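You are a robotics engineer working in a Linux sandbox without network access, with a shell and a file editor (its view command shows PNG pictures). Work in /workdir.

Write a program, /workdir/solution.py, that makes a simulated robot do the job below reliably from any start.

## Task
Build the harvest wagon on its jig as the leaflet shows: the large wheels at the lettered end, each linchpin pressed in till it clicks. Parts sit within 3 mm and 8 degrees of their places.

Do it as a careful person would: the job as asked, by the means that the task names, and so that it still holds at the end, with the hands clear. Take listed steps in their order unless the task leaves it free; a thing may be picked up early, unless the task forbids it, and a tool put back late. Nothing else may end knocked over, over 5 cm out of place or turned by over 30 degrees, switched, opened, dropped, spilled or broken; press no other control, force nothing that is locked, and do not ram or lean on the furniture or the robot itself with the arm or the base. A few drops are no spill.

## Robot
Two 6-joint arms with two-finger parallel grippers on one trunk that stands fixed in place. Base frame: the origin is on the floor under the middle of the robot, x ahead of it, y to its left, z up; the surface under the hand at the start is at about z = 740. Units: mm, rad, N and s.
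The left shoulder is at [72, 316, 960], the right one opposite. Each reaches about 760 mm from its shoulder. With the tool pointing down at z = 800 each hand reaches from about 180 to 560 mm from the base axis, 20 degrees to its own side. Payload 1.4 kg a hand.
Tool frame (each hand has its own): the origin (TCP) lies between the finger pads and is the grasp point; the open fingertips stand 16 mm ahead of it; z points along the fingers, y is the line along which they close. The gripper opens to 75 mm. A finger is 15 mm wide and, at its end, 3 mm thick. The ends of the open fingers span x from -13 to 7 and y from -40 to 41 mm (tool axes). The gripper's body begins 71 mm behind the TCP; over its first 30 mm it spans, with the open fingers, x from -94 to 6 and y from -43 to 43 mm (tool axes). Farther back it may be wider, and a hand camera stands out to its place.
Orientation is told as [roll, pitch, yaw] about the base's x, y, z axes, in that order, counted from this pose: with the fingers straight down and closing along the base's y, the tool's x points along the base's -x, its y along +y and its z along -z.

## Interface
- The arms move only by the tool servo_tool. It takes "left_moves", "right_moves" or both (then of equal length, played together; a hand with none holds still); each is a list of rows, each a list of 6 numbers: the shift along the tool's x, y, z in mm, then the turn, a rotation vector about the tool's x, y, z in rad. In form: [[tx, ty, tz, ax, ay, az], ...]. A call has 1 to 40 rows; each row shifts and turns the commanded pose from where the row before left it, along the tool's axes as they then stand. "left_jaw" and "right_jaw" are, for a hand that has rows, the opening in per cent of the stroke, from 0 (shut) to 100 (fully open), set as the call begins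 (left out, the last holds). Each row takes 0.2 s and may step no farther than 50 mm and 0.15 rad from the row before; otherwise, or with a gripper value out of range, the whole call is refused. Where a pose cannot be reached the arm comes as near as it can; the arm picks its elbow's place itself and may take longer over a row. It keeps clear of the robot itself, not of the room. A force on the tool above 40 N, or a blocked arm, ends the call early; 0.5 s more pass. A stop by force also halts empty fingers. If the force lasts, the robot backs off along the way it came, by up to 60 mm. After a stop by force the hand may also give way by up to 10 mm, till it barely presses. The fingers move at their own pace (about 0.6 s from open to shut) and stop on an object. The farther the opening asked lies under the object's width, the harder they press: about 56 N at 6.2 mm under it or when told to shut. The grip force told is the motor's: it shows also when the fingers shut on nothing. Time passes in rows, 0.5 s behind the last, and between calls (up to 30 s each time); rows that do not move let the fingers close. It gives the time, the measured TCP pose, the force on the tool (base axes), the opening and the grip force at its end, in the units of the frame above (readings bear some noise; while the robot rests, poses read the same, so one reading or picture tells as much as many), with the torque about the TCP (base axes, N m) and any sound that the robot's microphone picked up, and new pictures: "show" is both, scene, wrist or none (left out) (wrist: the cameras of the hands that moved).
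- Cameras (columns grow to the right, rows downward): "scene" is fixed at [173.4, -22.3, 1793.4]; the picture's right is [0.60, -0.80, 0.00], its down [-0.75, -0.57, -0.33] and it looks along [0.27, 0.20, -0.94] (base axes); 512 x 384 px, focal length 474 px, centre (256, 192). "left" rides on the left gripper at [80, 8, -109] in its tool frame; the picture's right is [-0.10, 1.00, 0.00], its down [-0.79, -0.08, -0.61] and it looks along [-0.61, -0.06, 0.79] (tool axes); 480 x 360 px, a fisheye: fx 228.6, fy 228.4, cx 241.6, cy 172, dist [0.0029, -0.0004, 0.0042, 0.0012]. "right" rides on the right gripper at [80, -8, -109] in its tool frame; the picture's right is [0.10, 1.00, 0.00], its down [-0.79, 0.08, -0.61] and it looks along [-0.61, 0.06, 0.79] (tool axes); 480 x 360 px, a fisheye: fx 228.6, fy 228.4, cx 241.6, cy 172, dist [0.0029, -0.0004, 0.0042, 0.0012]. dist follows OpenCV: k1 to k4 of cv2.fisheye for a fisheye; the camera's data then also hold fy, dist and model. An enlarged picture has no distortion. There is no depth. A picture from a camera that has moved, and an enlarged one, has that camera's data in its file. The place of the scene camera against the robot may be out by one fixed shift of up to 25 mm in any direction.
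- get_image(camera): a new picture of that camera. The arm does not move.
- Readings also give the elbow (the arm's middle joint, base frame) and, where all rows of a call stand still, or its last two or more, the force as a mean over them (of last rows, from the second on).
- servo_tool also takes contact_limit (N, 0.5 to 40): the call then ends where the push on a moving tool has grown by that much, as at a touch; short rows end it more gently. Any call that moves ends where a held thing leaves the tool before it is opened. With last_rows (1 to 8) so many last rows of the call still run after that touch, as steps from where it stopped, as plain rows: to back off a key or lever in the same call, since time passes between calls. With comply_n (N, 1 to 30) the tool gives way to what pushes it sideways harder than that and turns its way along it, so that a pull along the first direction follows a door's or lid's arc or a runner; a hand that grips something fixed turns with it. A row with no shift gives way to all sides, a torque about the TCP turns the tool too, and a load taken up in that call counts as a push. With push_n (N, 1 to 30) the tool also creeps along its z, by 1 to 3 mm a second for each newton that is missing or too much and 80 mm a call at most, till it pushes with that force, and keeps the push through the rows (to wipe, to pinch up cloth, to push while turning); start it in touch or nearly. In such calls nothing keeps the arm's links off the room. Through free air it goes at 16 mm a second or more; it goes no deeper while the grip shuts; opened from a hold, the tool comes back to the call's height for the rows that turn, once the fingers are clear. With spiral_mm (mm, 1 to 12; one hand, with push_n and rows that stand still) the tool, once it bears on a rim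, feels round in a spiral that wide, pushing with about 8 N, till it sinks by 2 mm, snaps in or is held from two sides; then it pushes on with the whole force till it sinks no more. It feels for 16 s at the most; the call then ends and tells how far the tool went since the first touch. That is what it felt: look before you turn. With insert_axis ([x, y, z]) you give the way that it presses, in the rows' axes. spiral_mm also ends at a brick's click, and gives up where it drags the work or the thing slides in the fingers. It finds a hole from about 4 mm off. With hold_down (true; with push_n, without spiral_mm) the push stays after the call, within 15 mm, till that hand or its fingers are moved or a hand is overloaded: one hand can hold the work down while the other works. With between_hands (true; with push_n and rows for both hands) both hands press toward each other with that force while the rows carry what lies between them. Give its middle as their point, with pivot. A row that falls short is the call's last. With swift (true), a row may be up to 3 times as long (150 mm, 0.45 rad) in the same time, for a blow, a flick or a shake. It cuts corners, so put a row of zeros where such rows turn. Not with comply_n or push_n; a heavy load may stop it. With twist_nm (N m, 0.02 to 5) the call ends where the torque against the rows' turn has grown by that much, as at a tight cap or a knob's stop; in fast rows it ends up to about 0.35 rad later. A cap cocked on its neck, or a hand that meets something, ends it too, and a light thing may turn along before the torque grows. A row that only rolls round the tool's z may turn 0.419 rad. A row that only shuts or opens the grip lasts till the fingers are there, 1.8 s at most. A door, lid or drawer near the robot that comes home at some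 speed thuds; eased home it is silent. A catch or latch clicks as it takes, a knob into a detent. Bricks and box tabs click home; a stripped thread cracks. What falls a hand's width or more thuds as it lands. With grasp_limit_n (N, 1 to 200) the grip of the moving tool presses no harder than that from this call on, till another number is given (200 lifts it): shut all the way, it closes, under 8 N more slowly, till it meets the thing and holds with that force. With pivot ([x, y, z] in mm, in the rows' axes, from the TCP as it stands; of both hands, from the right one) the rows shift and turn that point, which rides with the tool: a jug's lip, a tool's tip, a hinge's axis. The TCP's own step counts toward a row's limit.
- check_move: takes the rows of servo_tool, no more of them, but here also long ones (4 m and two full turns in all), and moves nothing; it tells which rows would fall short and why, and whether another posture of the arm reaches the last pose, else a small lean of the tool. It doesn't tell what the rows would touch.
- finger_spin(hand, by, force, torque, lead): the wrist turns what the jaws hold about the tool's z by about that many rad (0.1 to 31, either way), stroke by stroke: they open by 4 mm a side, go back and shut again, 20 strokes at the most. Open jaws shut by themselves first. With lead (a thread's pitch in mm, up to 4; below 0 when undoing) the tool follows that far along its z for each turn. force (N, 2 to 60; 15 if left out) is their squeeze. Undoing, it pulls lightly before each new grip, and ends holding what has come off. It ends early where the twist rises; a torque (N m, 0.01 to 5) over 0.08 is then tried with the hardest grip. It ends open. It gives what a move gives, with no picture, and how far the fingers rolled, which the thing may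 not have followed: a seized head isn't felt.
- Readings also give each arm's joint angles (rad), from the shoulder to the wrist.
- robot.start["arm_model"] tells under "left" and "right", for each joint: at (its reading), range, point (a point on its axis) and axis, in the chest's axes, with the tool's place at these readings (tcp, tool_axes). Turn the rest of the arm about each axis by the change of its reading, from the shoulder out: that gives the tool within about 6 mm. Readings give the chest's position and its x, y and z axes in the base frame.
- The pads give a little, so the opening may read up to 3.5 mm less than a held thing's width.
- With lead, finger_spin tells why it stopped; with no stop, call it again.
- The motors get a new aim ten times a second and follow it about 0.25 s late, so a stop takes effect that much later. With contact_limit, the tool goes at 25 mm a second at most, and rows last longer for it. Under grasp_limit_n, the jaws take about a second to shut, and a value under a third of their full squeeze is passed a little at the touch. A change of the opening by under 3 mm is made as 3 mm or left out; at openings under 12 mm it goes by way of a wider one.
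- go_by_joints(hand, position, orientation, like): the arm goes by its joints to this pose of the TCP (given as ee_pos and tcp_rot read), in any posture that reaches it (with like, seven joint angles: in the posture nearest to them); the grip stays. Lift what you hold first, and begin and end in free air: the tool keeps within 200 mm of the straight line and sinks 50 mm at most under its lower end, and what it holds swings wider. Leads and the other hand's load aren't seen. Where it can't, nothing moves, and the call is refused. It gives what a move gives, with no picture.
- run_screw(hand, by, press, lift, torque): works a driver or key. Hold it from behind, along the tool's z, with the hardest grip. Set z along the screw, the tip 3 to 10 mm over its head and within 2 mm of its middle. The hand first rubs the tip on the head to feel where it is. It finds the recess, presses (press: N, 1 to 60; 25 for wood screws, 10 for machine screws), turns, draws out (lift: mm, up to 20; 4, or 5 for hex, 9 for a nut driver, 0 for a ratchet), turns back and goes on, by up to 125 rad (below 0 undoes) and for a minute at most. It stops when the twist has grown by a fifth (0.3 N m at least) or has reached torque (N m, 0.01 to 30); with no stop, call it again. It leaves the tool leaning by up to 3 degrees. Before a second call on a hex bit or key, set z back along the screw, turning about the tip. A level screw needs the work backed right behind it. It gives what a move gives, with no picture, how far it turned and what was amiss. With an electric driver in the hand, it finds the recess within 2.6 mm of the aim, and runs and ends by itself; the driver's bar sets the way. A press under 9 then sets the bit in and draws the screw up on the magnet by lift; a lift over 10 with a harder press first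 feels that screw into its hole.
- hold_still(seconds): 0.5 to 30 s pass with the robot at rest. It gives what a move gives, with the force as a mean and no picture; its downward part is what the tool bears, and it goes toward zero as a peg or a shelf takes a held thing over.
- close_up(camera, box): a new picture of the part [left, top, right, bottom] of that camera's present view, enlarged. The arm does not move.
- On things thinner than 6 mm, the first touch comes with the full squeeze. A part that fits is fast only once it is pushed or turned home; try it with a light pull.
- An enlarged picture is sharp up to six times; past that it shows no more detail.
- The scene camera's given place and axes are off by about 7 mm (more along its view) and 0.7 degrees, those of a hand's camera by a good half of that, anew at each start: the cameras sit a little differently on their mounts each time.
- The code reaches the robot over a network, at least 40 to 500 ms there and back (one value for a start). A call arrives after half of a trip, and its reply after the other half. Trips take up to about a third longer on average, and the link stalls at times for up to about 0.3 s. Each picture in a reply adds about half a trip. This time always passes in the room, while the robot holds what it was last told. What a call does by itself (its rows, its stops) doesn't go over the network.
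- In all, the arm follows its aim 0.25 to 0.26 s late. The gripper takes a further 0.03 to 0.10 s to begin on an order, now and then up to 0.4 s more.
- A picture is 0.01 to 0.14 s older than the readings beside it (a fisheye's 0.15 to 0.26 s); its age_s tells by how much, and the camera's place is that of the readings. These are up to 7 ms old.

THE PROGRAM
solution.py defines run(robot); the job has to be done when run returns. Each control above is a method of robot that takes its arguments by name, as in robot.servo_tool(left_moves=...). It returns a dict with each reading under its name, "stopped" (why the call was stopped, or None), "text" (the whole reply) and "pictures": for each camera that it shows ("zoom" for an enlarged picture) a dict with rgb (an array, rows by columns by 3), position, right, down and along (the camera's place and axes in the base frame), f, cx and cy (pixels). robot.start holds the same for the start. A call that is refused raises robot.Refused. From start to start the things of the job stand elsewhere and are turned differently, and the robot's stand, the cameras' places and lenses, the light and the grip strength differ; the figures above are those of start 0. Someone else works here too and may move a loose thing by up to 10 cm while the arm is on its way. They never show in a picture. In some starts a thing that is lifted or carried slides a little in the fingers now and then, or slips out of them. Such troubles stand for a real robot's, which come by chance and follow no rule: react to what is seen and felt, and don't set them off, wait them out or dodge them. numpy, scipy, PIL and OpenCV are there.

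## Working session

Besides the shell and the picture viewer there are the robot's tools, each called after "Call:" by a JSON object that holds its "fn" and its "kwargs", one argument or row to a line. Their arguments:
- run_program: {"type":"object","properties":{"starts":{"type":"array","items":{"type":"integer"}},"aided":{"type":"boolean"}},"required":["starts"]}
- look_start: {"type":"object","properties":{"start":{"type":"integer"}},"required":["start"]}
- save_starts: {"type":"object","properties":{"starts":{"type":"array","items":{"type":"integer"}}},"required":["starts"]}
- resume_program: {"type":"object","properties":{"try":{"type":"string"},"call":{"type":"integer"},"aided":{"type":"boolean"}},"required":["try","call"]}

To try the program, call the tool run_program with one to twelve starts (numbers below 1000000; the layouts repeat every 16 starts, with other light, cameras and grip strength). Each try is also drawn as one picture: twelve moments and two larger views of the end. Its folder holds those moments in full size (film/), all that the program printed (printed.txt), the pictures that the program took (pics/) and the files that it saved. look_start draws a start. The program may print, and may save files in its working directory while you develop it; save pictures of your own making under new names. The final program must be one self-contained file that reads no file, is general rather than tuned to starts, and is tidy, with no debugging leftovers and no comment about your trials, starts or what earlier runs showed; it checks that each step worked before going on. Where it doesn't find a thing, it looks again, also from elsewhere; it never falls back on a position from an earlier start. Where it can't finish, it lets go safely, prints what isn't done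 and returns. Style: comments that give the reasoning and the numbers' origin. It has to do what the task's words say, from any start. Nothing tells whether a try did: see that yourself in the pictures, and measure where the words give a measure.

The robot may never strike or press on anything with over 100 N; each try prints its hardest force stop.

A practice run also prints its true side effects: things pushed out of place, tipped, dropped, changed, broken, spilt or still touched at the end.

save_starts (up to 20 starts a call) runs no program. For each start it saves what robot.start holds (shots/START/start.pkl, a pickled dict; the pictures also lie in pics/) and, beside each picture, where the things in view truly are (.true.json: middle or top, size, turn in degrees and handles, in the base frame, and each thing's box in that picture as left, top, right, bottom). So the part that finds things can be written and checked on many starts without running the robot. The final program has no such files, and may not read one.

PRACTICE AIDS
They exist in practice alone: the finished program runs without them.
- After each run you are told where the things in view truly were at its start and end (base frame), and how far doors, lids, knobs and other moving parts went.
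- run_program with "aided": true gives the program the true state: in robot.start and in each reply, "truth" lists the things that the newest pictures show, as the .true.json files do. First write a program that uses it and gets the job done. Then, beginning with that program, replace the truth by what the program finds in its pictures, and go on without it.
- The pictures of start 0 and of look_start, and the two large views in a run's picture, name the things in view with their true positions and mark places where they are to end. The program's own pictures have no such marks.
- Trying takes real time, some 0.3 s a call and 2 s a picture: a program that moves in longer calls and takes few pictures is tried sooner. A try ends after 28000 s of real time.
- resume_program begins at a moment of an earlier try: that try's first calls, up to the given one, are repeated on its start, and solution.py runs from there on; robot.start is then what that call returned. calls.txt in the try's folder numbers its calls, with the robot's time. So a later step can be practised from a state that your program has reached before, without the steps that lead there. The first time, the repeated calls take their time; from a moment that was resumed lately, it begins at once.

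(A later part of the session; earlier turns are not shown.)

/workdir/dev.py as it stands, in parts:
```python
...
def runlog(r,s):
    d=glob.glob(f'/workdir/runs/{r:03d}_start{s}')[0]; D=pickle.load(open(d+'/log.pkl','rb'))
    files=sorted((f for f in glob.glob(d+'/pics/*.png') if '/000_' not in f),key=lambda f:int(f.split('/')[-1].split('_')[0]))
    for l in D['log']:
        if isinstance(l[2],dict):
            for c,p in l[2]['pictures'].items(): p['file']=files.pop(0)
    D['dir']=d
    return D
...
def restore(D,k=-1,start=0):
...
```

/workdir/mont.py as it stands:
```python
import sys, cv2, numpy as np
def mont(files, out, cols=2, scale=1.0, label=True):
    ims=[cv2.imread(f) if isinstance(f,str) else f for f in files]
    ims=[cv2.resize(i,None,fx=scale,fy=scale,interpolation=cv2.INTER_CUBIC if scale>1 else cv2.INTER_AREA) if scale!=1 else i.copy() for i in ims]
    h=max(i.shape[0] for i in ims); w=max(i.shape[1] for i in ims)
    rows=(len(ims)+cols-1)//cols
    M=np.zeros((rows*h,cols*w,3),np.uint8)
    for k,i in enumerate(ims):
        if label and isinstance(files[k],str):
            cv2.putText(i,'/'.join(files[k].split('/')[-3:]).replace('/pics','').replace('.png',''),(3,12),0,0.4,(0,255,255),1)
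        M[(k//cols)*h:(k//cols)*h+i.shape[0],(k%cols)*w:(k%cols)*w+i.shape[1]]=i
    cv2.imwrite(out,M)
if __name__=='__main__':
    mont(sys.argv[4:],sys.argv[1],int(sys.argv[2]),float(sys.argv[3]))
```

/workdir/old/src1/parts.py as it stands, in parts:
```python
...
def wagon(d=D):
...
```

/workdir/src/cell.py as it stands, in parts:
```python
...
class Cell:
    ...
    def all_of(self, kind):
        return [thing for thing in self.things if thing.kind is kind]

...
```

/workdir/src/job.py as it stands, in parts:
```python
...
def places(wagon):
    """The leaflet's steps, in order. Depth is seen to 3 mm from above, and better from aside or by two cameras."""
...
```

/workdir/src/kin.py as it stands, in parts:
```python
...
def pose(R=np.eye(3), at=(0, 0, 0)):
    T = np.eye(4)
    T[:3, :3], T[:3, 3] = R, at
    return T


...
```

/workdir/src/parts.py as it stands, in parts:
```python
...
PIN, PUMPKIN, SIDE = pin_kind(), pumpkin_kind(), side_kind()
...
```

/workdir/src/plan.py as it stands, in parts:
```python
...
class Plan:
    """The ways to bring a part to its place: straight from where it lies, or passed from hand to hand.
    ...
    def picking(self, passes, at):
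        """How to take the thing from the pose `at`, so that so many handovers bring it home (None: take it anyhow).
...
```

Call:
{"fn": "run_program", "kwargs": {
  "starts": [129,131,133,135,136,142]
}}

```text
start 129: the program ran to its end; ended at 1521 s after 659 calls; force stops 0; side effects: none; picture: runs/040_start129/film.png
truly, at the start (base frame, mm): large wheel middle [509.0, 396.0, 775.0], turned -168.0 degrees; small wheel middle [617.0, 419.0, 769.0], turned 12.0 degrees; stake side middle [554.0, 467.0, 769.0], turned -78.0 degrees; large wheel middle [397.0, 85.0, 775.0], turned 163.0 degrees; small wheel middle [502.0, 54.0, 769.0], turned -16.0 degrees; stake side middle [435.0, 11.0, 769.0], turned -106.0 degrees; wagon pumpkin middle [612.0, 35.0, 766.0], turned -165.0 degrees; linchpin middle [256.0, 232.0, 745.0], turned 99.0 degrees; linchpin middle [403.0, 333.0, 745.0], turned 27.0 degrees; linchpin middle [283.0, 154.0, 745.0], turned 54.0 degrees; linchpin middle [290.0, 35.0, 745.0], turned 9.0 degrees; brown kit box wall top middle [430.0, -295.0, 741.0], turned to -0.0 degrees (shut 90.0, open 0.0); brown kit box front wall middle [430.0, -323.0, 741.0], turned to -0.0 degrees (shut 90.0, open 0.0); brown kit box inner wall middle [430.0, -268.0, 741.0], turned to 0.0 degrees (shut 90.0, open 0.0); brown kit box right front ear middle [319.0, -321.0, 741.0], turned to -0.0 degrees (shut 90.0, open 0.0); brown kit box middle [430.0, -428.0, 741.0], turned 180.0 degrees
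truly, at the end (base frame, mm): large wheel middle [416.0, 280.0, 775.0], turned 0.0 degrees; small wheel middle [541.0, 280.0, 769.0], turned -180.0 degrees; stake side middle [479.0, 258.0, 821.0], turned -90.0 degrees; large wheel middle [417.0, 163.0, 775.0], turned -180.0 degrees; small wheel middle [541.0, 162.0, 770.0], turned 0.0 degrees; stake side middle [479.0, 184.0, 821.0], turned -90.0 degrees; wagon pumpkin middle [479.0, 221.0, 834.0], turned 177.0 degrees; linchpin middle [541.0, 144.0, 776.0], turned -52.0 degrees; linchpin middle [417.0, 297.0, 782.0], turned 99.0 degrees; linchpin middle [541.0, 297.0, 776.0], turned -13.0 degrees; linchpin middle [417.0, 144.0, 782.0], turned -177.0 degrees; brown kit box right front ear middle [319.0, -321.0, 741.0], turned to -0.0 degrees (shut 90.0, open 0.0); brown kit box right side middle [319.0, -428.0, 741.0], turned to 0.0 degrees (shut 90.0, open 0.0); brown kit box wall top middle [430.0, -295.0, 741.0], turned to -0.0 degrees (shut 90.0, open 0.0); brown kit box front wall middle [430.0, -323.0, 741.0], turned to -0.0 degrees (shut 90.0, open 0.0); brown kit box inner wall middle [430.0, -268.0, 741.0], turned to 0.0 degrees (shut 90.0, open 0.0)
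truly, parts that move: brown kit box wall top turns from 90 (shut) to 0 (open) degrees: -0 at the start, -0 to -0 on the way, -0 at the end; brown kit box front wall turns from 90 (shut) to 0 (open) degrees: -0 at the start, -0 to -0 on the way, -0 at the end; brown kit box inner wall turns from 90 (shut) to 0 (open) degrees: 0 at the start, 0 to 0 on the way, 0 at the end; brown kit box right front ear turns from 90 (shut) to 0 (open) degrees: -0 at the start, -0 to -0 on the way, -0 at the end; brown kit box right side turns from 90 (shut) to 0 (open) degrees: 0 at the start, 0 to 0 on the way, 0 at the end
rear right linchpin: the linchpin is not where it was
front left linchpin: the front left wheel has slid out
The wagon is built.

start 131: the program ran to its end; ended at 1419 s after 680 calls; force stops 0; side effects: none; picture: runs/040_start131/film.png
truly, at the start (base frame, mm): large wheel middle [442.0, 363.0, 775.0], turned -158.0 degrees; small wheel middle [544.0, 405.0, 769.0], turned 22.0 degrees; stake side middle [473.0, 441.0, 769.0], turned -68.0 degrees; large wheel middle [320.0, 20.0, 775.0], turned -171.0 degrees; small wheel middle [428.0, 37.0, 769.0], turned 9.0 degrees; stake side middle [386.0, -30.0, 769.0], turned -81.0 degrees; wagon pumpkin middle [548.0, 27.0, 766.0], turned 101.0 degrees; linchpin middle [282.0, 336.0, 745.0], turned -8.0 degrees; linchpin middle [320.0, 148.0, 757.0], turned -90.0 degrees; linchpin middle [347.0, 105.0, 745.0], turned -17.0 degrees; brown kit box inner wall middle [430.0, -318.0, 741.0], turned to 0.0 degrees (shut 90.0, open 0.0); brown kit box wall top middle [430.0, -345.0, 741.0], turned to -0.0 degrees (shut 90.0, open 0.0); brown kit box front wall middle [430.0, -373.0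, 741.0], turned to -0.0 degrees (shut 90.0, open 0.0); brown kit box right front ear middle [319.0, -371.0, 741.0], turned to -0.0 degrees (shut 90.0, open 0.0); brown kit box left front ear middle [541.0, -371.0, 741.0], turned to -0.0 degrees (shut 90.0, open 0.0); brown kit box middle [430.0, -478.0, 741.0], turned 180.0 degrees
truly, at the end (base frame, mm): large wheel middle [416.0, 228.0, 775.0], turned -180.0 degrees; small wheel middle [540.0, 229.0, 769.0], turned 0.0 degrees; stake side middle [478.0, 207.0, 821.0], turned -90.0 degrees; large wheel middle [416.0, 112.0, 775.0], turned -180.0 degrees; small wheel middle [540.0, 112.0, 769.0], turned 0.0 degrees; stake side middle [479.0, 134.0, 821.0], turned -90.0 degrees; wagon pumpkin middle [478.0, 171.0, 834.0], turned 113.0 degrees; linchpin middle [416.0, 94.0, 782.0], turned -150.0 degrees; linchpin middle [540.0, 247.0, 776.0], turned 76.0 degrees; linchpin middle [416.0, 247.0, 782.0], turned -24.0 degrees; linchpin middle [540.0, 94.0, 776.0], turned 19.0 degrees; brown kit box right front ear middle [319.0, -371.0, 741.0], turned to -0.0 degrees (shut 90.0, open 0.0); brown kit box inner wall middle [430.0, -318.0, 741.0], turned to 0.0 degrees (shut 90.0, open 0.0); brown kit box wall top middle [430.0, -345.0, 741.0], turned to -0.0 degrees (shut 90.0, open 0.0); brown kit box front wall middle [430.0, -373.0, 741.0], turned to -0.0 degrees (shut 90.0, open 0.0); brown kit box right side middle [319.0, -478.0, 741.0], turned to 0.0 degrees (shut 90.0, open 0.0)
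truly, parts that move: brown kit box inner wall turns from 90 (shut) to 0 (open) degrees: 0 at the start, 0 to 0 on the way, 0 at the end; brown kit box wall top turns from 90 (shut) to 0 (open) degrees: -0 at the start, -0 to -0 on the way, -0 at the end; brown kit box front wall turns from 90 (shut) to 0 (open) degrees: -0 at the start, -0 to -0 on the way, -0 at the end; brown kit box right front ear turns from 90 (shut) to 0 (open) degrees: -0 at the start, -0 to -0 on the way, -0 at the end; brown kit box left front ear turns from 90 (shut) to 0 (open) degrees: -0 at the start, -0 to -0 on the way, -0 at the end; brown kit box right side turns from 90 (shut) to 0 (open) degrees: 0 at the start, 0 to 0 on the way, 0 at the end
front right linchpin: the front right wheel has slid out
The wagon is built.

start 133: the program ran to its end; ended at 2003 s after 814 calls; force stops 0; side effects: none; picture: runs/040_start133/film.png
truly, at the start (base frame, mm): large wheel middle [359.0, 349.0, 775.0], turned 178.0 degrees; small wheel middle [469.0, 345.0, 769.0], turned -3.0 degrees; stake side middle [419.0, 407.0, 769.0], turned -92.0 degrees; large wheel middle [467.0, 16.0, 775.0], turned -173.0 degrees; small wheel middle [576.0, 30.0, 769.0], turned 7.0 degrees; stake side middle [532.0, -36.0, 769.0], turned -83.0 degrees; wagon pumpkin middle [728.0, 72.0, 766.0], turned 176.0 degrees; linchpin middle [321.0, 200.0, 745.0], turned 77.0 degrees; linchpin middle [447.0, 291.0, 745.0], turned -178.0 degrees; linchpin middle [305.0, 151.0, 745.0], turned 103.0 degrees; linchpin middle [387.0, 15.0, 745.0], turned 13.0 degrees; brown kit box right front ear middle [369.0, -371.0, 741.0], turned to -0.0 degrees (shut 90.0, open 0.0); wheel rack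 middle [418.0, 377.0, 748.0], turned -92.0 degrees; brown kit box right side middle [369.0, -478.0, 741.0], turned to 0.0 degrees (shut 90.0, open 0.0); brown kit box front wall middle [480.0, -373.0, 741.0], turned to -0.0 degrees (shut 90.0, open 0.0); brown kit box wall top middle [480.0, -345.0, 741.0], turned to -0.0 degrees (shut 90.0, open 0.0)
truly, at the end (base frame, mm): large wheel middle [468.0, 230.0, 775.0], turned -1.0 degrees; small wheel middle [592.0, 229.0, 769.0], turned -1.0 degrees; stake side middle [530.0, 207.0, 821.0], turned -90.0 degrees; large wheel middle [468.0, 112.0, 775.0], turned 179.0 degrees; small wheel middle [592.0, 111.0, 769.0], turned 179.0 degrees; stake side middle [530.0, 133.0, 821.0], turned -91.0 degrees; wagon pumpkin middle [530.0, 171.0, 834.0], turned 178.0 degrees; linchpin middle [593.0, 246.0, 776.0], turned 100.0 degrees; linchpin middle [591.0, 93.0, 776.0], turned -175.0 degrees; linchpin middle [469.0, 247.0, 782.0], turned 133.0 degrees; linchpin middle [467.0, 94.0, 782.0], turned -178.0 degrees; brown kit box right front ear middle [369.0, -371.0, 741.0], turned to -0.0 degrees (shut 90.0, open 0.0); wheel rack middle [418.0, 377.0, 748.0], turned -92.0 degrees; brown kit box right side middle [369.0, -478.0, 741.0], turned to 0.0 degrees (shut 90.0, open 0.0); brown kit box inner wall middle [480.0, -318.0, 741.0], turned to 0.0 degrees (shut 90.0, open 0.0); brown kit box wall top middle [480.0, -345.0, 741.0], turned to -0.0 degrees (shut 90.0, open 0.0)
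truly, parts that move: brown kit box right front ear turns from 90 (shut) to 0 (open) degrees: -0 at the start, -0 to -0 on the way, -0 at the end; brown kit box right side turns from 90 (shut) to 0 (open) degrees: 0 at the start, 0 to 0 on the way, 0 at the end; brown kit box front wall turns from 90 (shut) to 0 (open) degrees: -0 at the start, -0 to -0 on the way, -0 at the end; brown kit box wall top turns from 90 (shut) to 0 (open) degrees: -0 at the start, -0 to -0 on the way, -0 at the end; brown kit box inner wall turns from 90 (shut) to 0 (open) degrees: 0 at the start, 0 to 0 on the way, 0 at the end; brown kit box back wall turns from 90 (shut) to 0 (open) degrees: -0 at the start, -0 to -0 on the way, -0 at the end; brown kit box left front ear turns from 90 (shut) to 0 (open) degrees: -0 at the start, -0 to -0 on the way, -0 at the end
front left linchpin: the front left wheel has slid out
front left linchpin: the front left wheel has slid out
front left linchpin: the fingers missed the linchpin
front right linchpin: the front right wheel has slid out
The wagon is built.

start 135: the program ran to its end; ended at 1326 s after 709 calls; force stops 0; side effects: none; picture: runs/040_start135/film.png
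truly, at the start (base frame, mm): large wheel middle [375.0, 437.0, 775.0], turned 152.0 degrees; small wheel middle [472.0, 385.0, 769.0], turned -28.0 degrees; stake side middle [454.0, 463.0, 769.0], turned -118.0 degrees; large wheel middle [338.0, 89.0, 775.0], turned 174.0 degrees; small wheel middle [447.0, 77.0, 769.0], turned -6.0 degrees; stake side middle [389.0, 23.0, 769.0], turned -96.0 degrees; wagon pumpkin middle [602.0, -37.0, 766.0], turned 43.0 degrees; linchpin middle [254.0, 383.0, 745.0], turned -157.0 degrees; linchpin middle [305.0, 375.0, 745.0], turned 89.0 degrees; linchpin middle [324.0, 220.0, 757.0], turned -89.0 degrees; linchpin middle [294.0, 197.0, 745.0], turned 176.0 degrees; brown kit box wall top middle [430.0, -295.0, 741.0], turned to -0.0 degrees (shut 90.0, open 0.0); brown kit box front wall middle [430.0, -323.0, 741.0], turned to -0.0 degrees (shut 90.0, open 0.0); brown kit box inner wall middle [430.0, -268.0, 741.0], turned to 0.0 degrees (shut 90.0, open 0.0); brown kit box right front ear middle [319.0, -321.0, 741.0], turned to -0.0 degrees (shut 90.0, open 0.0); brown kit box middle [430.0, -428.0, 741.0], turned 180.0 degrees
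truly, at the end (base frame, mm): large wheel middle [416.0, 279.0, 775.0], turned 0.0 degrees; small wheel middle [540.0, 280.0, 769.0], turned 0.0 degrees; stake side middle [478.0, 257.0, 821.0], turned -90.0 degrees; large wheel middle [417.0, 162.0, 775.0], turned -180.0 degrees; small wheel middle [541.0, 162.0, 769.0], turned 0.0 degrees; stake side middle [479.0, 183.0, 821.0], turned -90.0 degrees; wagon pumpkin middle [479.0, 221.0, 834.0], turned 90.0 degrees; linchpin middle [540.0, 297.0, 776.0], turned 44.0 degrees; linchpin middle [417.0, 144.0, 782.0], turned -18.0 degrees; linchpin middle [416.0, 297.0, 782.0], turned -75.0 degrees; linchpin middle [541.0, 144.0, 776.0], turned -38.0 degrees; brown kit box right front ear middle [319.0, -321.0, 741.0], turned to -0.0 degrees (shut 90.0, open 0.0); brown kit box right side middle [319.0, -428.0, 741.0], turned to 0.0 degrees (shut 90.0, open 0.0); brown kit box front wall middle [430.0, -323.0, 741.0], turned to -0.0 degrees (shut 90.0, open 0.0); brown kit box wall top middle [430.0, -295.0, 741.0], turned to -0.0 degrees (shut 90.0, open 0.0); brown kit box inner wall middle [430.0, -268.0, 741.0], turned to 0.0 degrees (shut 90.0, open 0.0)
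truly, parts that move: brown kit box wall top turns from 90 (shut) to 0 (open) degrees: -0 at the start, -0 to -0 on the way, -0 at the end; brown kit box front wall turns from 90 (shut) to 0 (open) degrees: -0 at the start, -0 to -0 on the way, -0 at the end; brown kit box inner wall turns from 90 (shut) to 0 (open) degrees: 0 at the start, 0 to 0 on the way, 0 at the end; brown kit box right front ear turns from 90 (shut) to 0 (open) degrees: -0 at the start, -0 to -0 on the way, -0 at the end; brown kit box right side turns from 90 (shut) to 0 (open) degrees: 0 at the start, 0 to 0 on the way, 0 at the end; brown kit box left front ear turns from 90 (shut) to 0 (open) degrees: -0 at the start, -0 to -0 on the way, -0 at the end
front right linchpin: the right arm finds no free way
front right linchpin: the right arm finds no free way
The wagon is built.

start 136: the program ran to its end; ended at 1337 s after 613 calls; force stops 0; side effects: none; picture: runs/040_start136/film.png
truly, at the start (base frame, mm): large wheel middle [412.0, 443.0, 775.0], turned -160.0 degrees; small wheel middle [515.0, 481.0, 769.0], turned 20.0 degrees; stake side middle [445.0, 519.0, 769.0], turned -70.0 degrees; large wheel middle [447.0, 87.0, 775.0], turned -168.0 degrees; small wheel middle [554.0, 110.0, 769.0], turned 12.0 degrees; stake side middle [516.0, 41.0, 769.0], turned -78.0 degrees; wagon pumpkin middle [729.0, 36.0, 766.0], turned 10.0 degrees; linchpin middle [331.0, 284.0, 745.0], turned -42.0 degrees; linchpin middle [335.0, 380.0, 745.0], turned 164.0 degrees; linchpin middle [410.0, 290.0, 745.0], turned 90.0 degrees; linchpin middle [342.0, 152.0, 745.0], turned 94.0 degrees; brown kit box right front ear middle [369.0, -271.0, 741.0], turned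 to -0.0 degrees (shut 90.0, open 0.0); brown kit box right side middle [369.0, -378.0, 741.0], turned to 0.0 degrees (shut 90.0, open 0.0); brown kit box front wall middle [480.0, -273.0, 741.0], turned to -0.0 degrees (shut 90.0, open 0.0); brown kit box wall top middle [480.0, -245.0, 741.0], turned to -0.0 degrees (shut 90.0, open 0.0); brown kit box middle [480.0, -378.0, 741.0], turned 180.0 degrees
truly, at the end (base frame, mm): large wheel middle [468.0, 329.0, 775.0], turned 0.0 degrees; small wheel middle [592.0, 328.0, 770.0], turned 0.0 degrees; stake side middle [530.0, 307.0, 821.0], turned -90.0 degrees; large wheel middle [467.0, 212.0, 775.0], turned 0.0 degrees; small wheel middle [591.0, 212.0, 769.0], turned 0.0 degrees; stake side middle [529.0, 233.0, 821.0], turned -90.0 degrees; wagon pumpkin middle [530.0, 269.0, 834.0], turned 58.0 degrees; linchpin middle [592.0, 346.0, 776.0], turned 126.0 degrees; linchpin middle [591.0, 193.0, 776.0], turned 171.0 degrees; linchpin middle [467.0, 194.0, 782.0], turned -160.0 degrees; linchpin middle [468.0, 347.0, 782.0], turned 162.0 degrees; brown kit box right front ear middle [369.0, -271.0, 741.0], turned to -0.0 degrees (shut 90.0, open 0.0); brown kit box right side middle [369.0, -378.0, 741.0], turned to 0.0 degrees (shut 90.0, open 0.0); wheel rack middle [456.0, 491.0, 748.0], turned -70.0 degrees; brown kit box front wall middle [480.0, -273.0, 741.0], turned to -0.0 degrees (shut 90.0, open 0.0); brown kit box right back ear middle [370.0, -484.0, 741.0], turned to 0.0 degrees (shut 90.0, open 0.0)
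truly, parts that move: brown kit box right front ear turns from 90 (shut) to 0 (open) degrees: -0 at the start, -0 to -0 on the way, -0 at the end; brown kit box right side turns from 90 (shut) to 0 (open) degrees: 0 at the start, 0 to 0 on the way, 0 at the end; brown kit box front wall turns from 90 (shut) to 0 (open) degrees: -0 at the start, -0 to -0 on the way, -0 at the end; brown kit box wall top turns from 90 (shut) to 0 (open) degrees: -0 at the start, -0 to -0 on the way, -0 at the end; brown kit box right back ear turns from 90 (shut) to 0 (open) degrees: 0 at the start, 0 to 0 on the way, 0 at the end; brown kit box inner wall turns from 90 (shut) to 0 (open) degrees: 0 at the start, 0 to 0 on the way, 0 at the end
front right linchpin: stopped in row 4 (right hand): the arm was blocked (hand on something outside); the commanded pose is now the measured one
pumpkin: no pumpkin can be found and reached
The wagon is built.

start 142: the program ran to its end; ended at 1577 s after 718 calls; force stops 0; side effects: none; picture: runs/040_start142/film.png
truly, at the start (base frame, mm): large wheel middle [450.0, 352.0, 775.0], turned -164.0 degrees; small wheel middle [556.0, 382.0, 769.0], turned 16.0 degrees; stake side middle [489.0, 425.0, 769.0], turned -74.0 degrees; large wheel middle [620.0, 10.0, 775.0], turned 158.0 degrees; small wheel middle [722.0, -30.0, 769.0], turned -21.0 degrees; stake side middle [652.0, -67.0, 769.0], turned -112.0 degrees; wagon pumpkin middle [418.0, -26.0, 766.0], turned 136.0 degrees; linchpin middle [457.0, 204.0, 745.0], turned 77.0 degrees; linchpin middle [396.0, 275.0, 745.0], turned -82.0 degrees; linchpin middle [448.0, 47.0, 745.0], turned -86.0 degrees; linchpin middle [398.0, 62.0, 745.0], turned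 44.0 degrees; brown kit box right front ear middle [419.0, -371.0, 741.0], turned to -0.0 degrees (shut 90.0, open 0.0); brown kit box inner wall middle [530.0, -318.0, 741.0], turned to 0.0 degrees (shut 90.0, open 0.0); brown kit box wall top middle [530.0, -345.0, 741.0], turned to -0.0 degrees (shut 90.0, open 0.0); brown kit box front wall middle [530.0, -373.0, 741.0], turned to -0.0 degrees (shut 90.0, open 0.0); brown kit box right side middle [419.0, -478.0, 741.0], turned to 0.0 degrees (shut 90.0, open 0.0)
truly, at the end (base frame, mm): large wheel middle [518.0, 230.0, 775.0], turned -1.0 degrees; small wheel middle [642.0, 227.0, 770.0], turned -1.0 degrees; stake side middle [489.0, 426.0, 769.0], turned -74.0 degrees; large wheel middle [517.0, 112.0, 775.0], turned 179.0 degrees; small wheel middle [641.0, 110.0, 770.0], turned -1.0 degrees; stake side middle [607.0, -110.0, 769.0], turned -109.0 degrees; wagon pumpkin middle [418.0, -26.0, 766.0], turned 136.0 degrees; linchpin middle [457.0, 204.0, 745.0], turned 77.0 degrees; linchpin middle [518.0, 247.0, 782.0], turned 119.0 degrees; brown kit box right front ear middle [419.0, -371.0, 741.0], turned to -0.0 degrees (shut 90.0, open 0.0); brown kit box right side middle [419.0, -478.0, 741.0], turned to 0.0 degrees (shut 90.0, open 0.0); wheel rack middle [497.0, 397.0, 748.0], turned -74.0 degrees; brown kit box inner wall middle [530.0, -318.0, 741.0], turned to 0.0 degrees (shut 90.0, open 0.0); brown kit box wall top middle [530.0, -345.0, 741.0], turned to -0.0 degrees (shut 90.0, open 0.0); brown kit box front wall middle [530.0, -373.0, 741.0], turned to -0.0 degrees (shut 90.0, open 0.0); brown kit box middle [530.0, -478.0, 741.0], turned 180.0 degrees
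truly, parts that move: brown kit box right front ear turns from 90 (shut) to 0 (open) degrees: -0 at the start, -0 to -0 on the way, -0 at the end; brown kit box inner wall turns from 90 (shut) to 0 (open) degrees: 0 at the start, 0 to 0 on the way, 0 at the end; brown kit box wall top turns from 90 (shut) to 0 (open) degrees: -0 at the start, -0 to -0 on the way, -0 at the end; brown kit box front wall turns from 90 (shut) to 0 (open) degrees: -0 at the start, -0 to -0 on the way, -0 at the end; brown kit box right side turns from 90 (shut) to 0 (open) degrees: 0 at the start, 0 to 0 on the way, 0 at the end; brown kit box left front ear turns from 90 (shut) to 0 (open) degrees: -0 at the start, -0 to -0 on the way, -0 at the end; brown kit box right back ear turns from 90 (shut) to 0 (open) degrees: 0 at the start, 0 to 0 on the way, 0 at the end
front left linchpin: the right hand does not see the linchpin
front right linchpin: no linchpin can be found and reached
front right linchpin: no linchpin can be found and reached
front right linchpin: no linchpin can be found and reached
front right linchpin: no linchpin can be found and reached
front right linchpin: no linchpin can be found and reached
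front right linchpin: no linchpin can be found and reached
front right linchpin: no linchpin can be found and reached
front right linchpin: no linchpin can be found and reached
gave up on the front right linchpin
Not done: front right linchpin, pumpkin, left stake side, right stake side
```

```bash
cd /workdir; grep -h "=====\|TROUBLE\|pick\|search\|drag\|lay down\|missed" runs/040_start142/dev.txt | cut -c1-140 | awk '/search/{n++;next} {if(n)print "  search x"n; n=0; print}' | head -60; cat > t49.py <<'E'
from dev import *
D=runlog(40,142)
for t,S in D['snaps']:
    print(t,S['call'],[(n[:5],P[:3,3].round().tolist(),P[:3,2].round(2).tolist()) for n,P,m in S['things'] if n in('linchpin','pin block') and not m])
E
python3 t49.py | cut -c1-330
```

```text
[12 6s] scene missed []
[55 100s] ===== rear left wheel
[55 100s] pick large wheel [452.07 350.43 774.55] left lean 1.0 [0. 0. 0.] 55.8
[82 166s] ===== rear right wheel
[82 166s] pick large wheel [624.51   9.87 775.05] right lean 59.0 [22.9  0.   0. ] 8.8
[127 286s] ===== rear left linchpin
[127 286s] pick linchpin [401.76  60.2  745.49] left lean 38.0 [ 0.  0. 11.] 11
[182 417s] ===== rear right linchpin
[182 417s] pick linchpin [452.02  45.02 745.49] left lean 17.0 [-0. -0. -9.] 3.2
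[253 590s] ===== front left wheel
[253 590s] pick small wheel [557.61 381.45 768.65] left lean 8.0 [0. 0. 0.] 43.8
[278 648s] ===== front right wheel
[278 648s] drag rack [-56.57 -56.57   0.     0.     0.     0.  ]
[278 648s] pick stake side [656.81 -67.4  769.52] right lean 50.0 [ 0.   0.  43.5] 8.7
[301 721s] pick small wheel [681.38 -70.85 768.89] left lean 60.0 [16.9  0.   0. ] 8.8
[346 844s] ===== front left linchpin
[346 844s] pick linchpin [397.93 272.97 745.46] left lean 15.0 [0.  0.  7.5] 11
[366 906s] TROUBLE front left linchpin the right hand does not see the linchpin
[462 1106s] ===== front right linchpin
[462 1106s] drag pin block [-14.14  14.14   0.     0.     0.     0.  ]
[462 1106s] pick pin block [423.3  168.2  747.63] left lean 1.0 [ 0.  0. 10.] 40
[482 1169s] TROUBLE front right linchpin no linchpin can be found and reached
  search x5
[596 1289s] TROUBLE front right linchpin no linchpin can be found and reached
[616 1338s] TROUBLE front right linchpin no linchpin can be found and reached
[634 1338s] TROUBLE front right linchpin no linchpin can be found and reached
[650 1338s] TROUBLE front right linchpin no linchpin can be found and reached
[669 1338s] TROUBLE front right linchpin no linchpin can be found and reached
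[686 1338s] TROUBLE front right linchpin no linchpin can be found and reached
[703 1338s] TROUBLE front right linchpin no linchpin can be found and reached
prep 55 [('pin b', [424.0, 168.0, 740.0], [-0.01, -0.0, 1.0]), ('linch', [398.0, 272.0, 745.0], [-0.14, 0.99, 0.0]), ('linch', [460.0, 204.0, 746.0], [-0.2, -0.98, 0.0]), ('linch', [452.0, 44.0, 745.0], [-0.03, 1.0, 0.0]), ('linch', [402.0, 61.0, 745.0], [-0.71, -0.71, -0.0])]
0 82 [('pin b', [424.0, 168.0, 740.0], [-0.01, -0.0, 1.0]), ('linch', [398.0, 272.0, 745.0], [-0.14, 0.99, 0.0]), ('linch', [460.0, 204.0, 746.0], [-0.2, -0.98, 0.0]), ('linch', [452.0, 44.0, 745.0], [-0.03, 1.0, 0.0]), ('linch', [402.0, 61.0, 745.0], [-0.71, -0.71, -0.0])]
1 127 [('pin b', [424.0, 168.0, 740.0], [-0.01, -0.0, 1.0]), ('linch', [398.0, 272.0, 745.0], [-0.14, 0.99, 0.0]), ('linch', [460.0, 204.0, 746.0], [-0.2, -0.98, 0.0]), ('linch', [452.0, 44.0, 745.0], [-0.03, 1.0, 0.0]), ('linch', [402.0, 61.0, 745.0], [-0.71, -0.71, -0.0])]
2 182 [('pin b', [424.0, 168.0, 740.0], [-0.01, -0.0, 1.0]), ('linch', [398.0, 272.0, 745.0], [-0.14, 0.99, 0.0]), ('linch', [460.0, 204.0, 746.0], [-0.2, -0.98, 0.0]), ('linch', [452.0, 44.0, 745.0], [-0.03, 1.0, 0.0])]
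3 253 [('pin b', [424.0, 168.0, 740.0], [-0.01, -0.0, 1.0]), ('linch', [398.0, 272.0, 745.0], [-0.14, 0.99, 0.0]), ('linch', [460.0, 204.0, 746.0], [-0.2, -0.98, 0.0])]
4 278 [('pin b', [424.0, 168.0, 740.0], [-0.01, -0.0, 1.0]), ('linch', [398.0, 272.0, 745.0], [-0.14, 0.99, 0.0]), ('linch', [460.0, 204.0, 746.0], [-0.2, -0.98, 0.0])]
5 346 [('pin b', [423.0, 168.0, 740.0], [-0.01, -0.0, 1.0]), ('linch', [398.0, 272.0, 745.0], [-0.14, 0.99, 0.0]), ('linch', [460.0, 204.0, 745.0], [-0.21, -0.98, 0.0])]
trouble 366 [('pin b', [423.0, 168.0, 740.0], [-0.01, -0.0, 1.0]), ('linch', [453.0, -7.0, 880.0], [0.17, 0.85, -0.5]), ('linch', [460.0, 204.0, 745.0], [-0.21, -0.98, 0.0])]
6 462 [('pin b', [423.0, 168.0, 740.0], [-0.02, -0.0, 1.0]), ('linch', [460.0, 204.0, 745.0], [-0.21, -0.98, 0.0])]
trouble 482 [('pin b', [410.0, 179.0, 740.0], [-0.02, -0.0, 1.0])]
trouble 596 [('pin b', [410.0, 179.0, 740.0], [-0.03, -0.0, 1.0])]
trouble 616 [('pin b', [410.0, 179.0, 740.0], [-0.03, -0.0, 1.0])]
trouble 634 [('pin b', [410.0, 179.0, 740.0], [-0.03, -0.01, 1.0])]
trouble 650 [('pin b', [410.0, 179.0, 740.0], [-0.03, -0.01, 1.0])]
trouble 669 [('pin b', [410.0, 179.0, 739.0], [-0.03, -0.01, 1.0])]
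trouble 686 [('pin b', [410.0, 179.0, 739.0], [-0.03, -0.01, 1.0])]
trouble 703 [('pin b', [410.0, 179.0, 739.0], [-0.03, -0.01, 1.0])]
end 718 [('pin b', [410.0, 179.0, 739.0], [-0.04, -0.01, 1.0]), ('linch', [460.0, 204.0, 745.0], [-0.21, -0.98, -0.0])]
```

View /workdir/runs/040_start142/film.png

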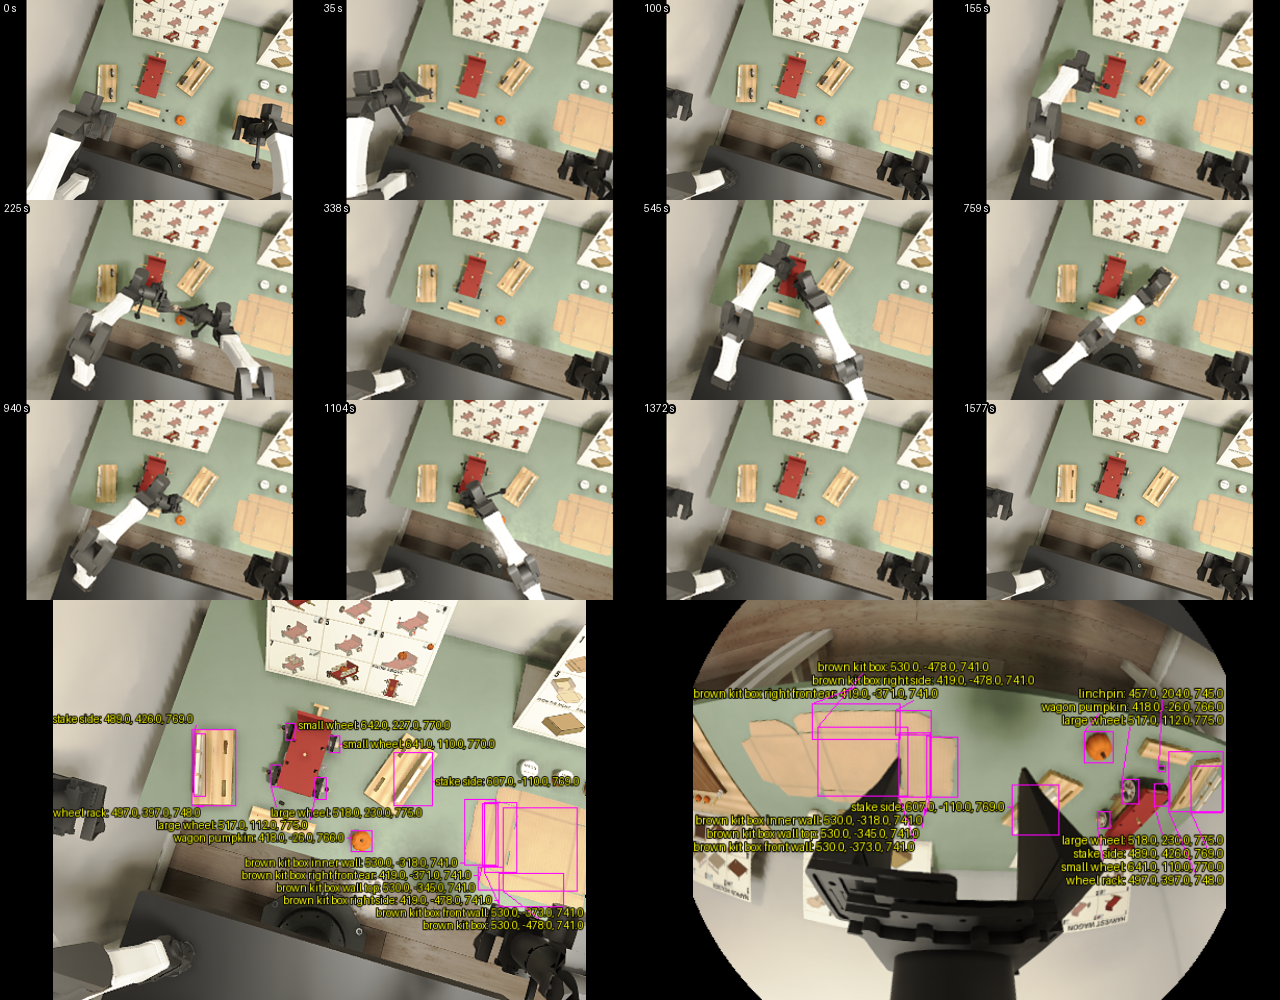

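```bash
cd /workdir; export OMP_NUM_THREADS=1; cat lay.py | head -60; cat > t49.py <<'E'
from dev import *
D=runlog(40,142)
c=restore(D,'end',142); c.steps=places(c.wagon); place=c.steps[7]; print(place.name, c.wagon[:3,3])
pin=[t for t in c.all_of(PIN) if not t.mounted][0]
t0=time.time(); p=Plan(c,pin,place); print('feasible',p.feasible,{h.side:(v is not None) for h,v in p.at_place.items()},time.time()-t0)
for n in range(3): print(n,{h.side:int(np.isfinite(v).sum()) for h,v in p.onward[n].items()})
for n in (0,1,2,None):
    k=p.picking(n,pin.pose); print(n,k and (k[0],k[1].side,k[2].point),time.time()-t0)
for t in c.things: print(t.kind.name,t.mounted,t.pose[:3,3])
E
python3 t49.py
```

```text
from dev import *
if not os.path.exists('/workdir/v/preps.pkl'):
    pickle.dump({s%16:[d for t,d in runlog(23 if s in (17,18,19,23,29,30,31) else 24,s)['snaps'] if t=='prep'][0] for s in range(16,32)},open('/workdir/v/preps.pkl','wb'))
PREPS=pickle.load(open('/workdir/v/preps.pkl','rb'))
def layout(n):
    c=restore({'snaps':[('prep',PREPS[n%16])]},-1,n)
    for h in c.hands: setq(h,parking(h)); h.opening=75
    return c
def setq(h,T): h.q=h.joints_for(T); h.carry()
def bname(c,b):
    for t in c.things:
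        if t.kind.shape is b[0] and np.allclose(t.pose,b[1]): return t.kind.name
    if b[0] is WAGON: return 'wagon'
    if b[0] is TRUNK: return 'cabinet'
    if c.leaflet and b[0] is c.leaflet[0][0]: return 'leaflet'
    return 'room' if len(b[0])==4 and b[0].radius>900 else 'arm'
def why(c,space,poses,opening):
    way=poses[:1]
    for T in poses[1:]: way+=between(way[-1],T,14,.2)
    h=space.hand; nf=2*len(FINGER_BALLS[1])
    for n,T in enumerate(way):
        q=h.joints_for(T)
        if room(q)<=.02: return f'joint{np.argmin(np.minimum(q-LOWEST,HIGHEST-q))+1}@{min(n,1)}'
        B=h.balls(q,opening)
        for b in space.bodies+space.other:
            for nm,part in (('finger',B[:nf]),('palm',B[nf:-11]),('link',B[-11:])):
                if gap(part,[b])<=2:
                    k=[i for i,s in enumerate(b[0]) if gap(part,[(Shape([s]),b[1])])<=2]
                    return f'{nm}-{bname(c,b)}{k[:1]}@{min(n,1)}'
    return None
_layout=layout
def layout(n):
    """the perceived layout with its known faults mended"""
    c=_layout(n); n%=16; w=c.wagon[:3,3]
    if n in (2,4,6,11,13):
        rack=max(c.all_of(RACK),key=lambda t:t.centre[1]); big=max(c.all_of(LARGE),key=lambda t:t.centre[1]); sm=max(c.all_of(SMALL),key=lambda t:t.centre[1])
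        sm.pose=min((rack.pose@turn(Z,y)@rack_places(m)[SMALL] for y in (0,180) for m in (1,-1) if length((rack.pose@turn(Z,y)@rack_places(m)[LARGE])[:3,3]-big.centre)<15),key=lambda T:0)
    for k,bad,(x,y,yaw) in ((8,(388,263),(410-530,290-270,90)),(9,(596,-137),(366-480,261-70,-129))):
        if n==k: min(c.all_of(PIN),key=lambda t:length(apply(inv(c.base),t.centre)[:2]-bad)).pose=c.wagon@shift((x,y,5.5))@turn(Z,yaw)@turn(Y,90)@shift(-1*Z)
    if n<8:
        c.things=[t for t in c.things if t.kind not in (PIN,BLOCK)]+[Thing({'linchpin':PIN,'pin block':BLOCK}[k],c.wagon@P) for k,P in pickle.load(open('/workdir/v/pins.pkl','rb'))[n]]
    def take(th,h,g,tool,op): setq(h,th.pose@tool); h.hold(th,g,tool); print('  slide',end=' ')
    def creep(h): return lambda poses,step: setq(h,poses[-1])
    def let_go(h): h.held=None; setq(h,parking(h))
    c.take,c.let_go,c.look_at,c.review=take,let_go,lambda *a:None,lambda **a:None; c.steps=places(c.wagon)
    for h in c.hands: h.creep=creep(h)
    if n==11: c.leaflet=[(Shape([Solid([(w[0]+x+.35*z,w[1]+y,740+z) for x in (250,470) for y in (-240,260) for z in (0,300)])]),np.eye(4))]
    return c
def lean_of(T): return round(np.degrees(np.arccos(np.clip(-T[2,2],-1,1))))
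def rehearse(c,only=None):
    out=[]
    for k,pl in enumerate(c.steps):
        free=[t for t in c.all_of(pl.kind) if not t.mounted]; th=min(free,key=lambda t:length(t.centre-pl.pose[:3,3]))
        s=''.join(w[0] for w in pl.name.split())+':'; t0=time.time()
        try:
          for rep in range(2 if only is None or k in only else 0):
            if pl.kind is SIDE: c.put_back()
            c.clear_lane(pl)
            P,(_,h,g,tool,op)=c.choose(pl); th=P.thing; T=th.pose@tool; setq(h,T); h.opening=g.width; h.hold(th,g,tool); s+=f'{h.side[0].upper()}{lean_of(T)}w{g.width:.0f}'+'n'*(op<g.opening)
            for left in range(PASSES,-1,-1):
front right linchpin [583.35 169.42 740.  ]
feasible False {'left': False, 'right': False} 37.486485958099365
0 {'left': 0, 'right': 0}
1 {'left': 0, 'right': 0}
2 {'left': 0, 'right': 0}
0 None 37.49144983291626
1 None 37.496222257614136
2 None 37.50090789794922
None (np.float64(0.7042116162589175), 'left', array([0. , 0. , 7.5])) 37.5327033996582
rack False [621.97 -82.09 740.41]
rack False [498.67 396.48 739.34]
pin block False [410.48 178.96 739.49]
stake side False [ 612.28 -109.96  743.61]
large wheel True [521.78 111.46 776.  ]
small wheel True [645.78 112.38 770.  ]
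large wheel True [520.93 226.46 776.  ]
small wheel True [644.92 227.38 770.  ]
stake side False [490.05 425.4  742.74]
pumpkin False [421.87 -27.3  742.11]
linchpin True [644.78 246.38 774.5 ]
linchpin True [521.92  92.46 780.5 ]
linchpin True [520.79 245.46 780.5 ]
linchpin False [460.19 203.64 745.39]
```

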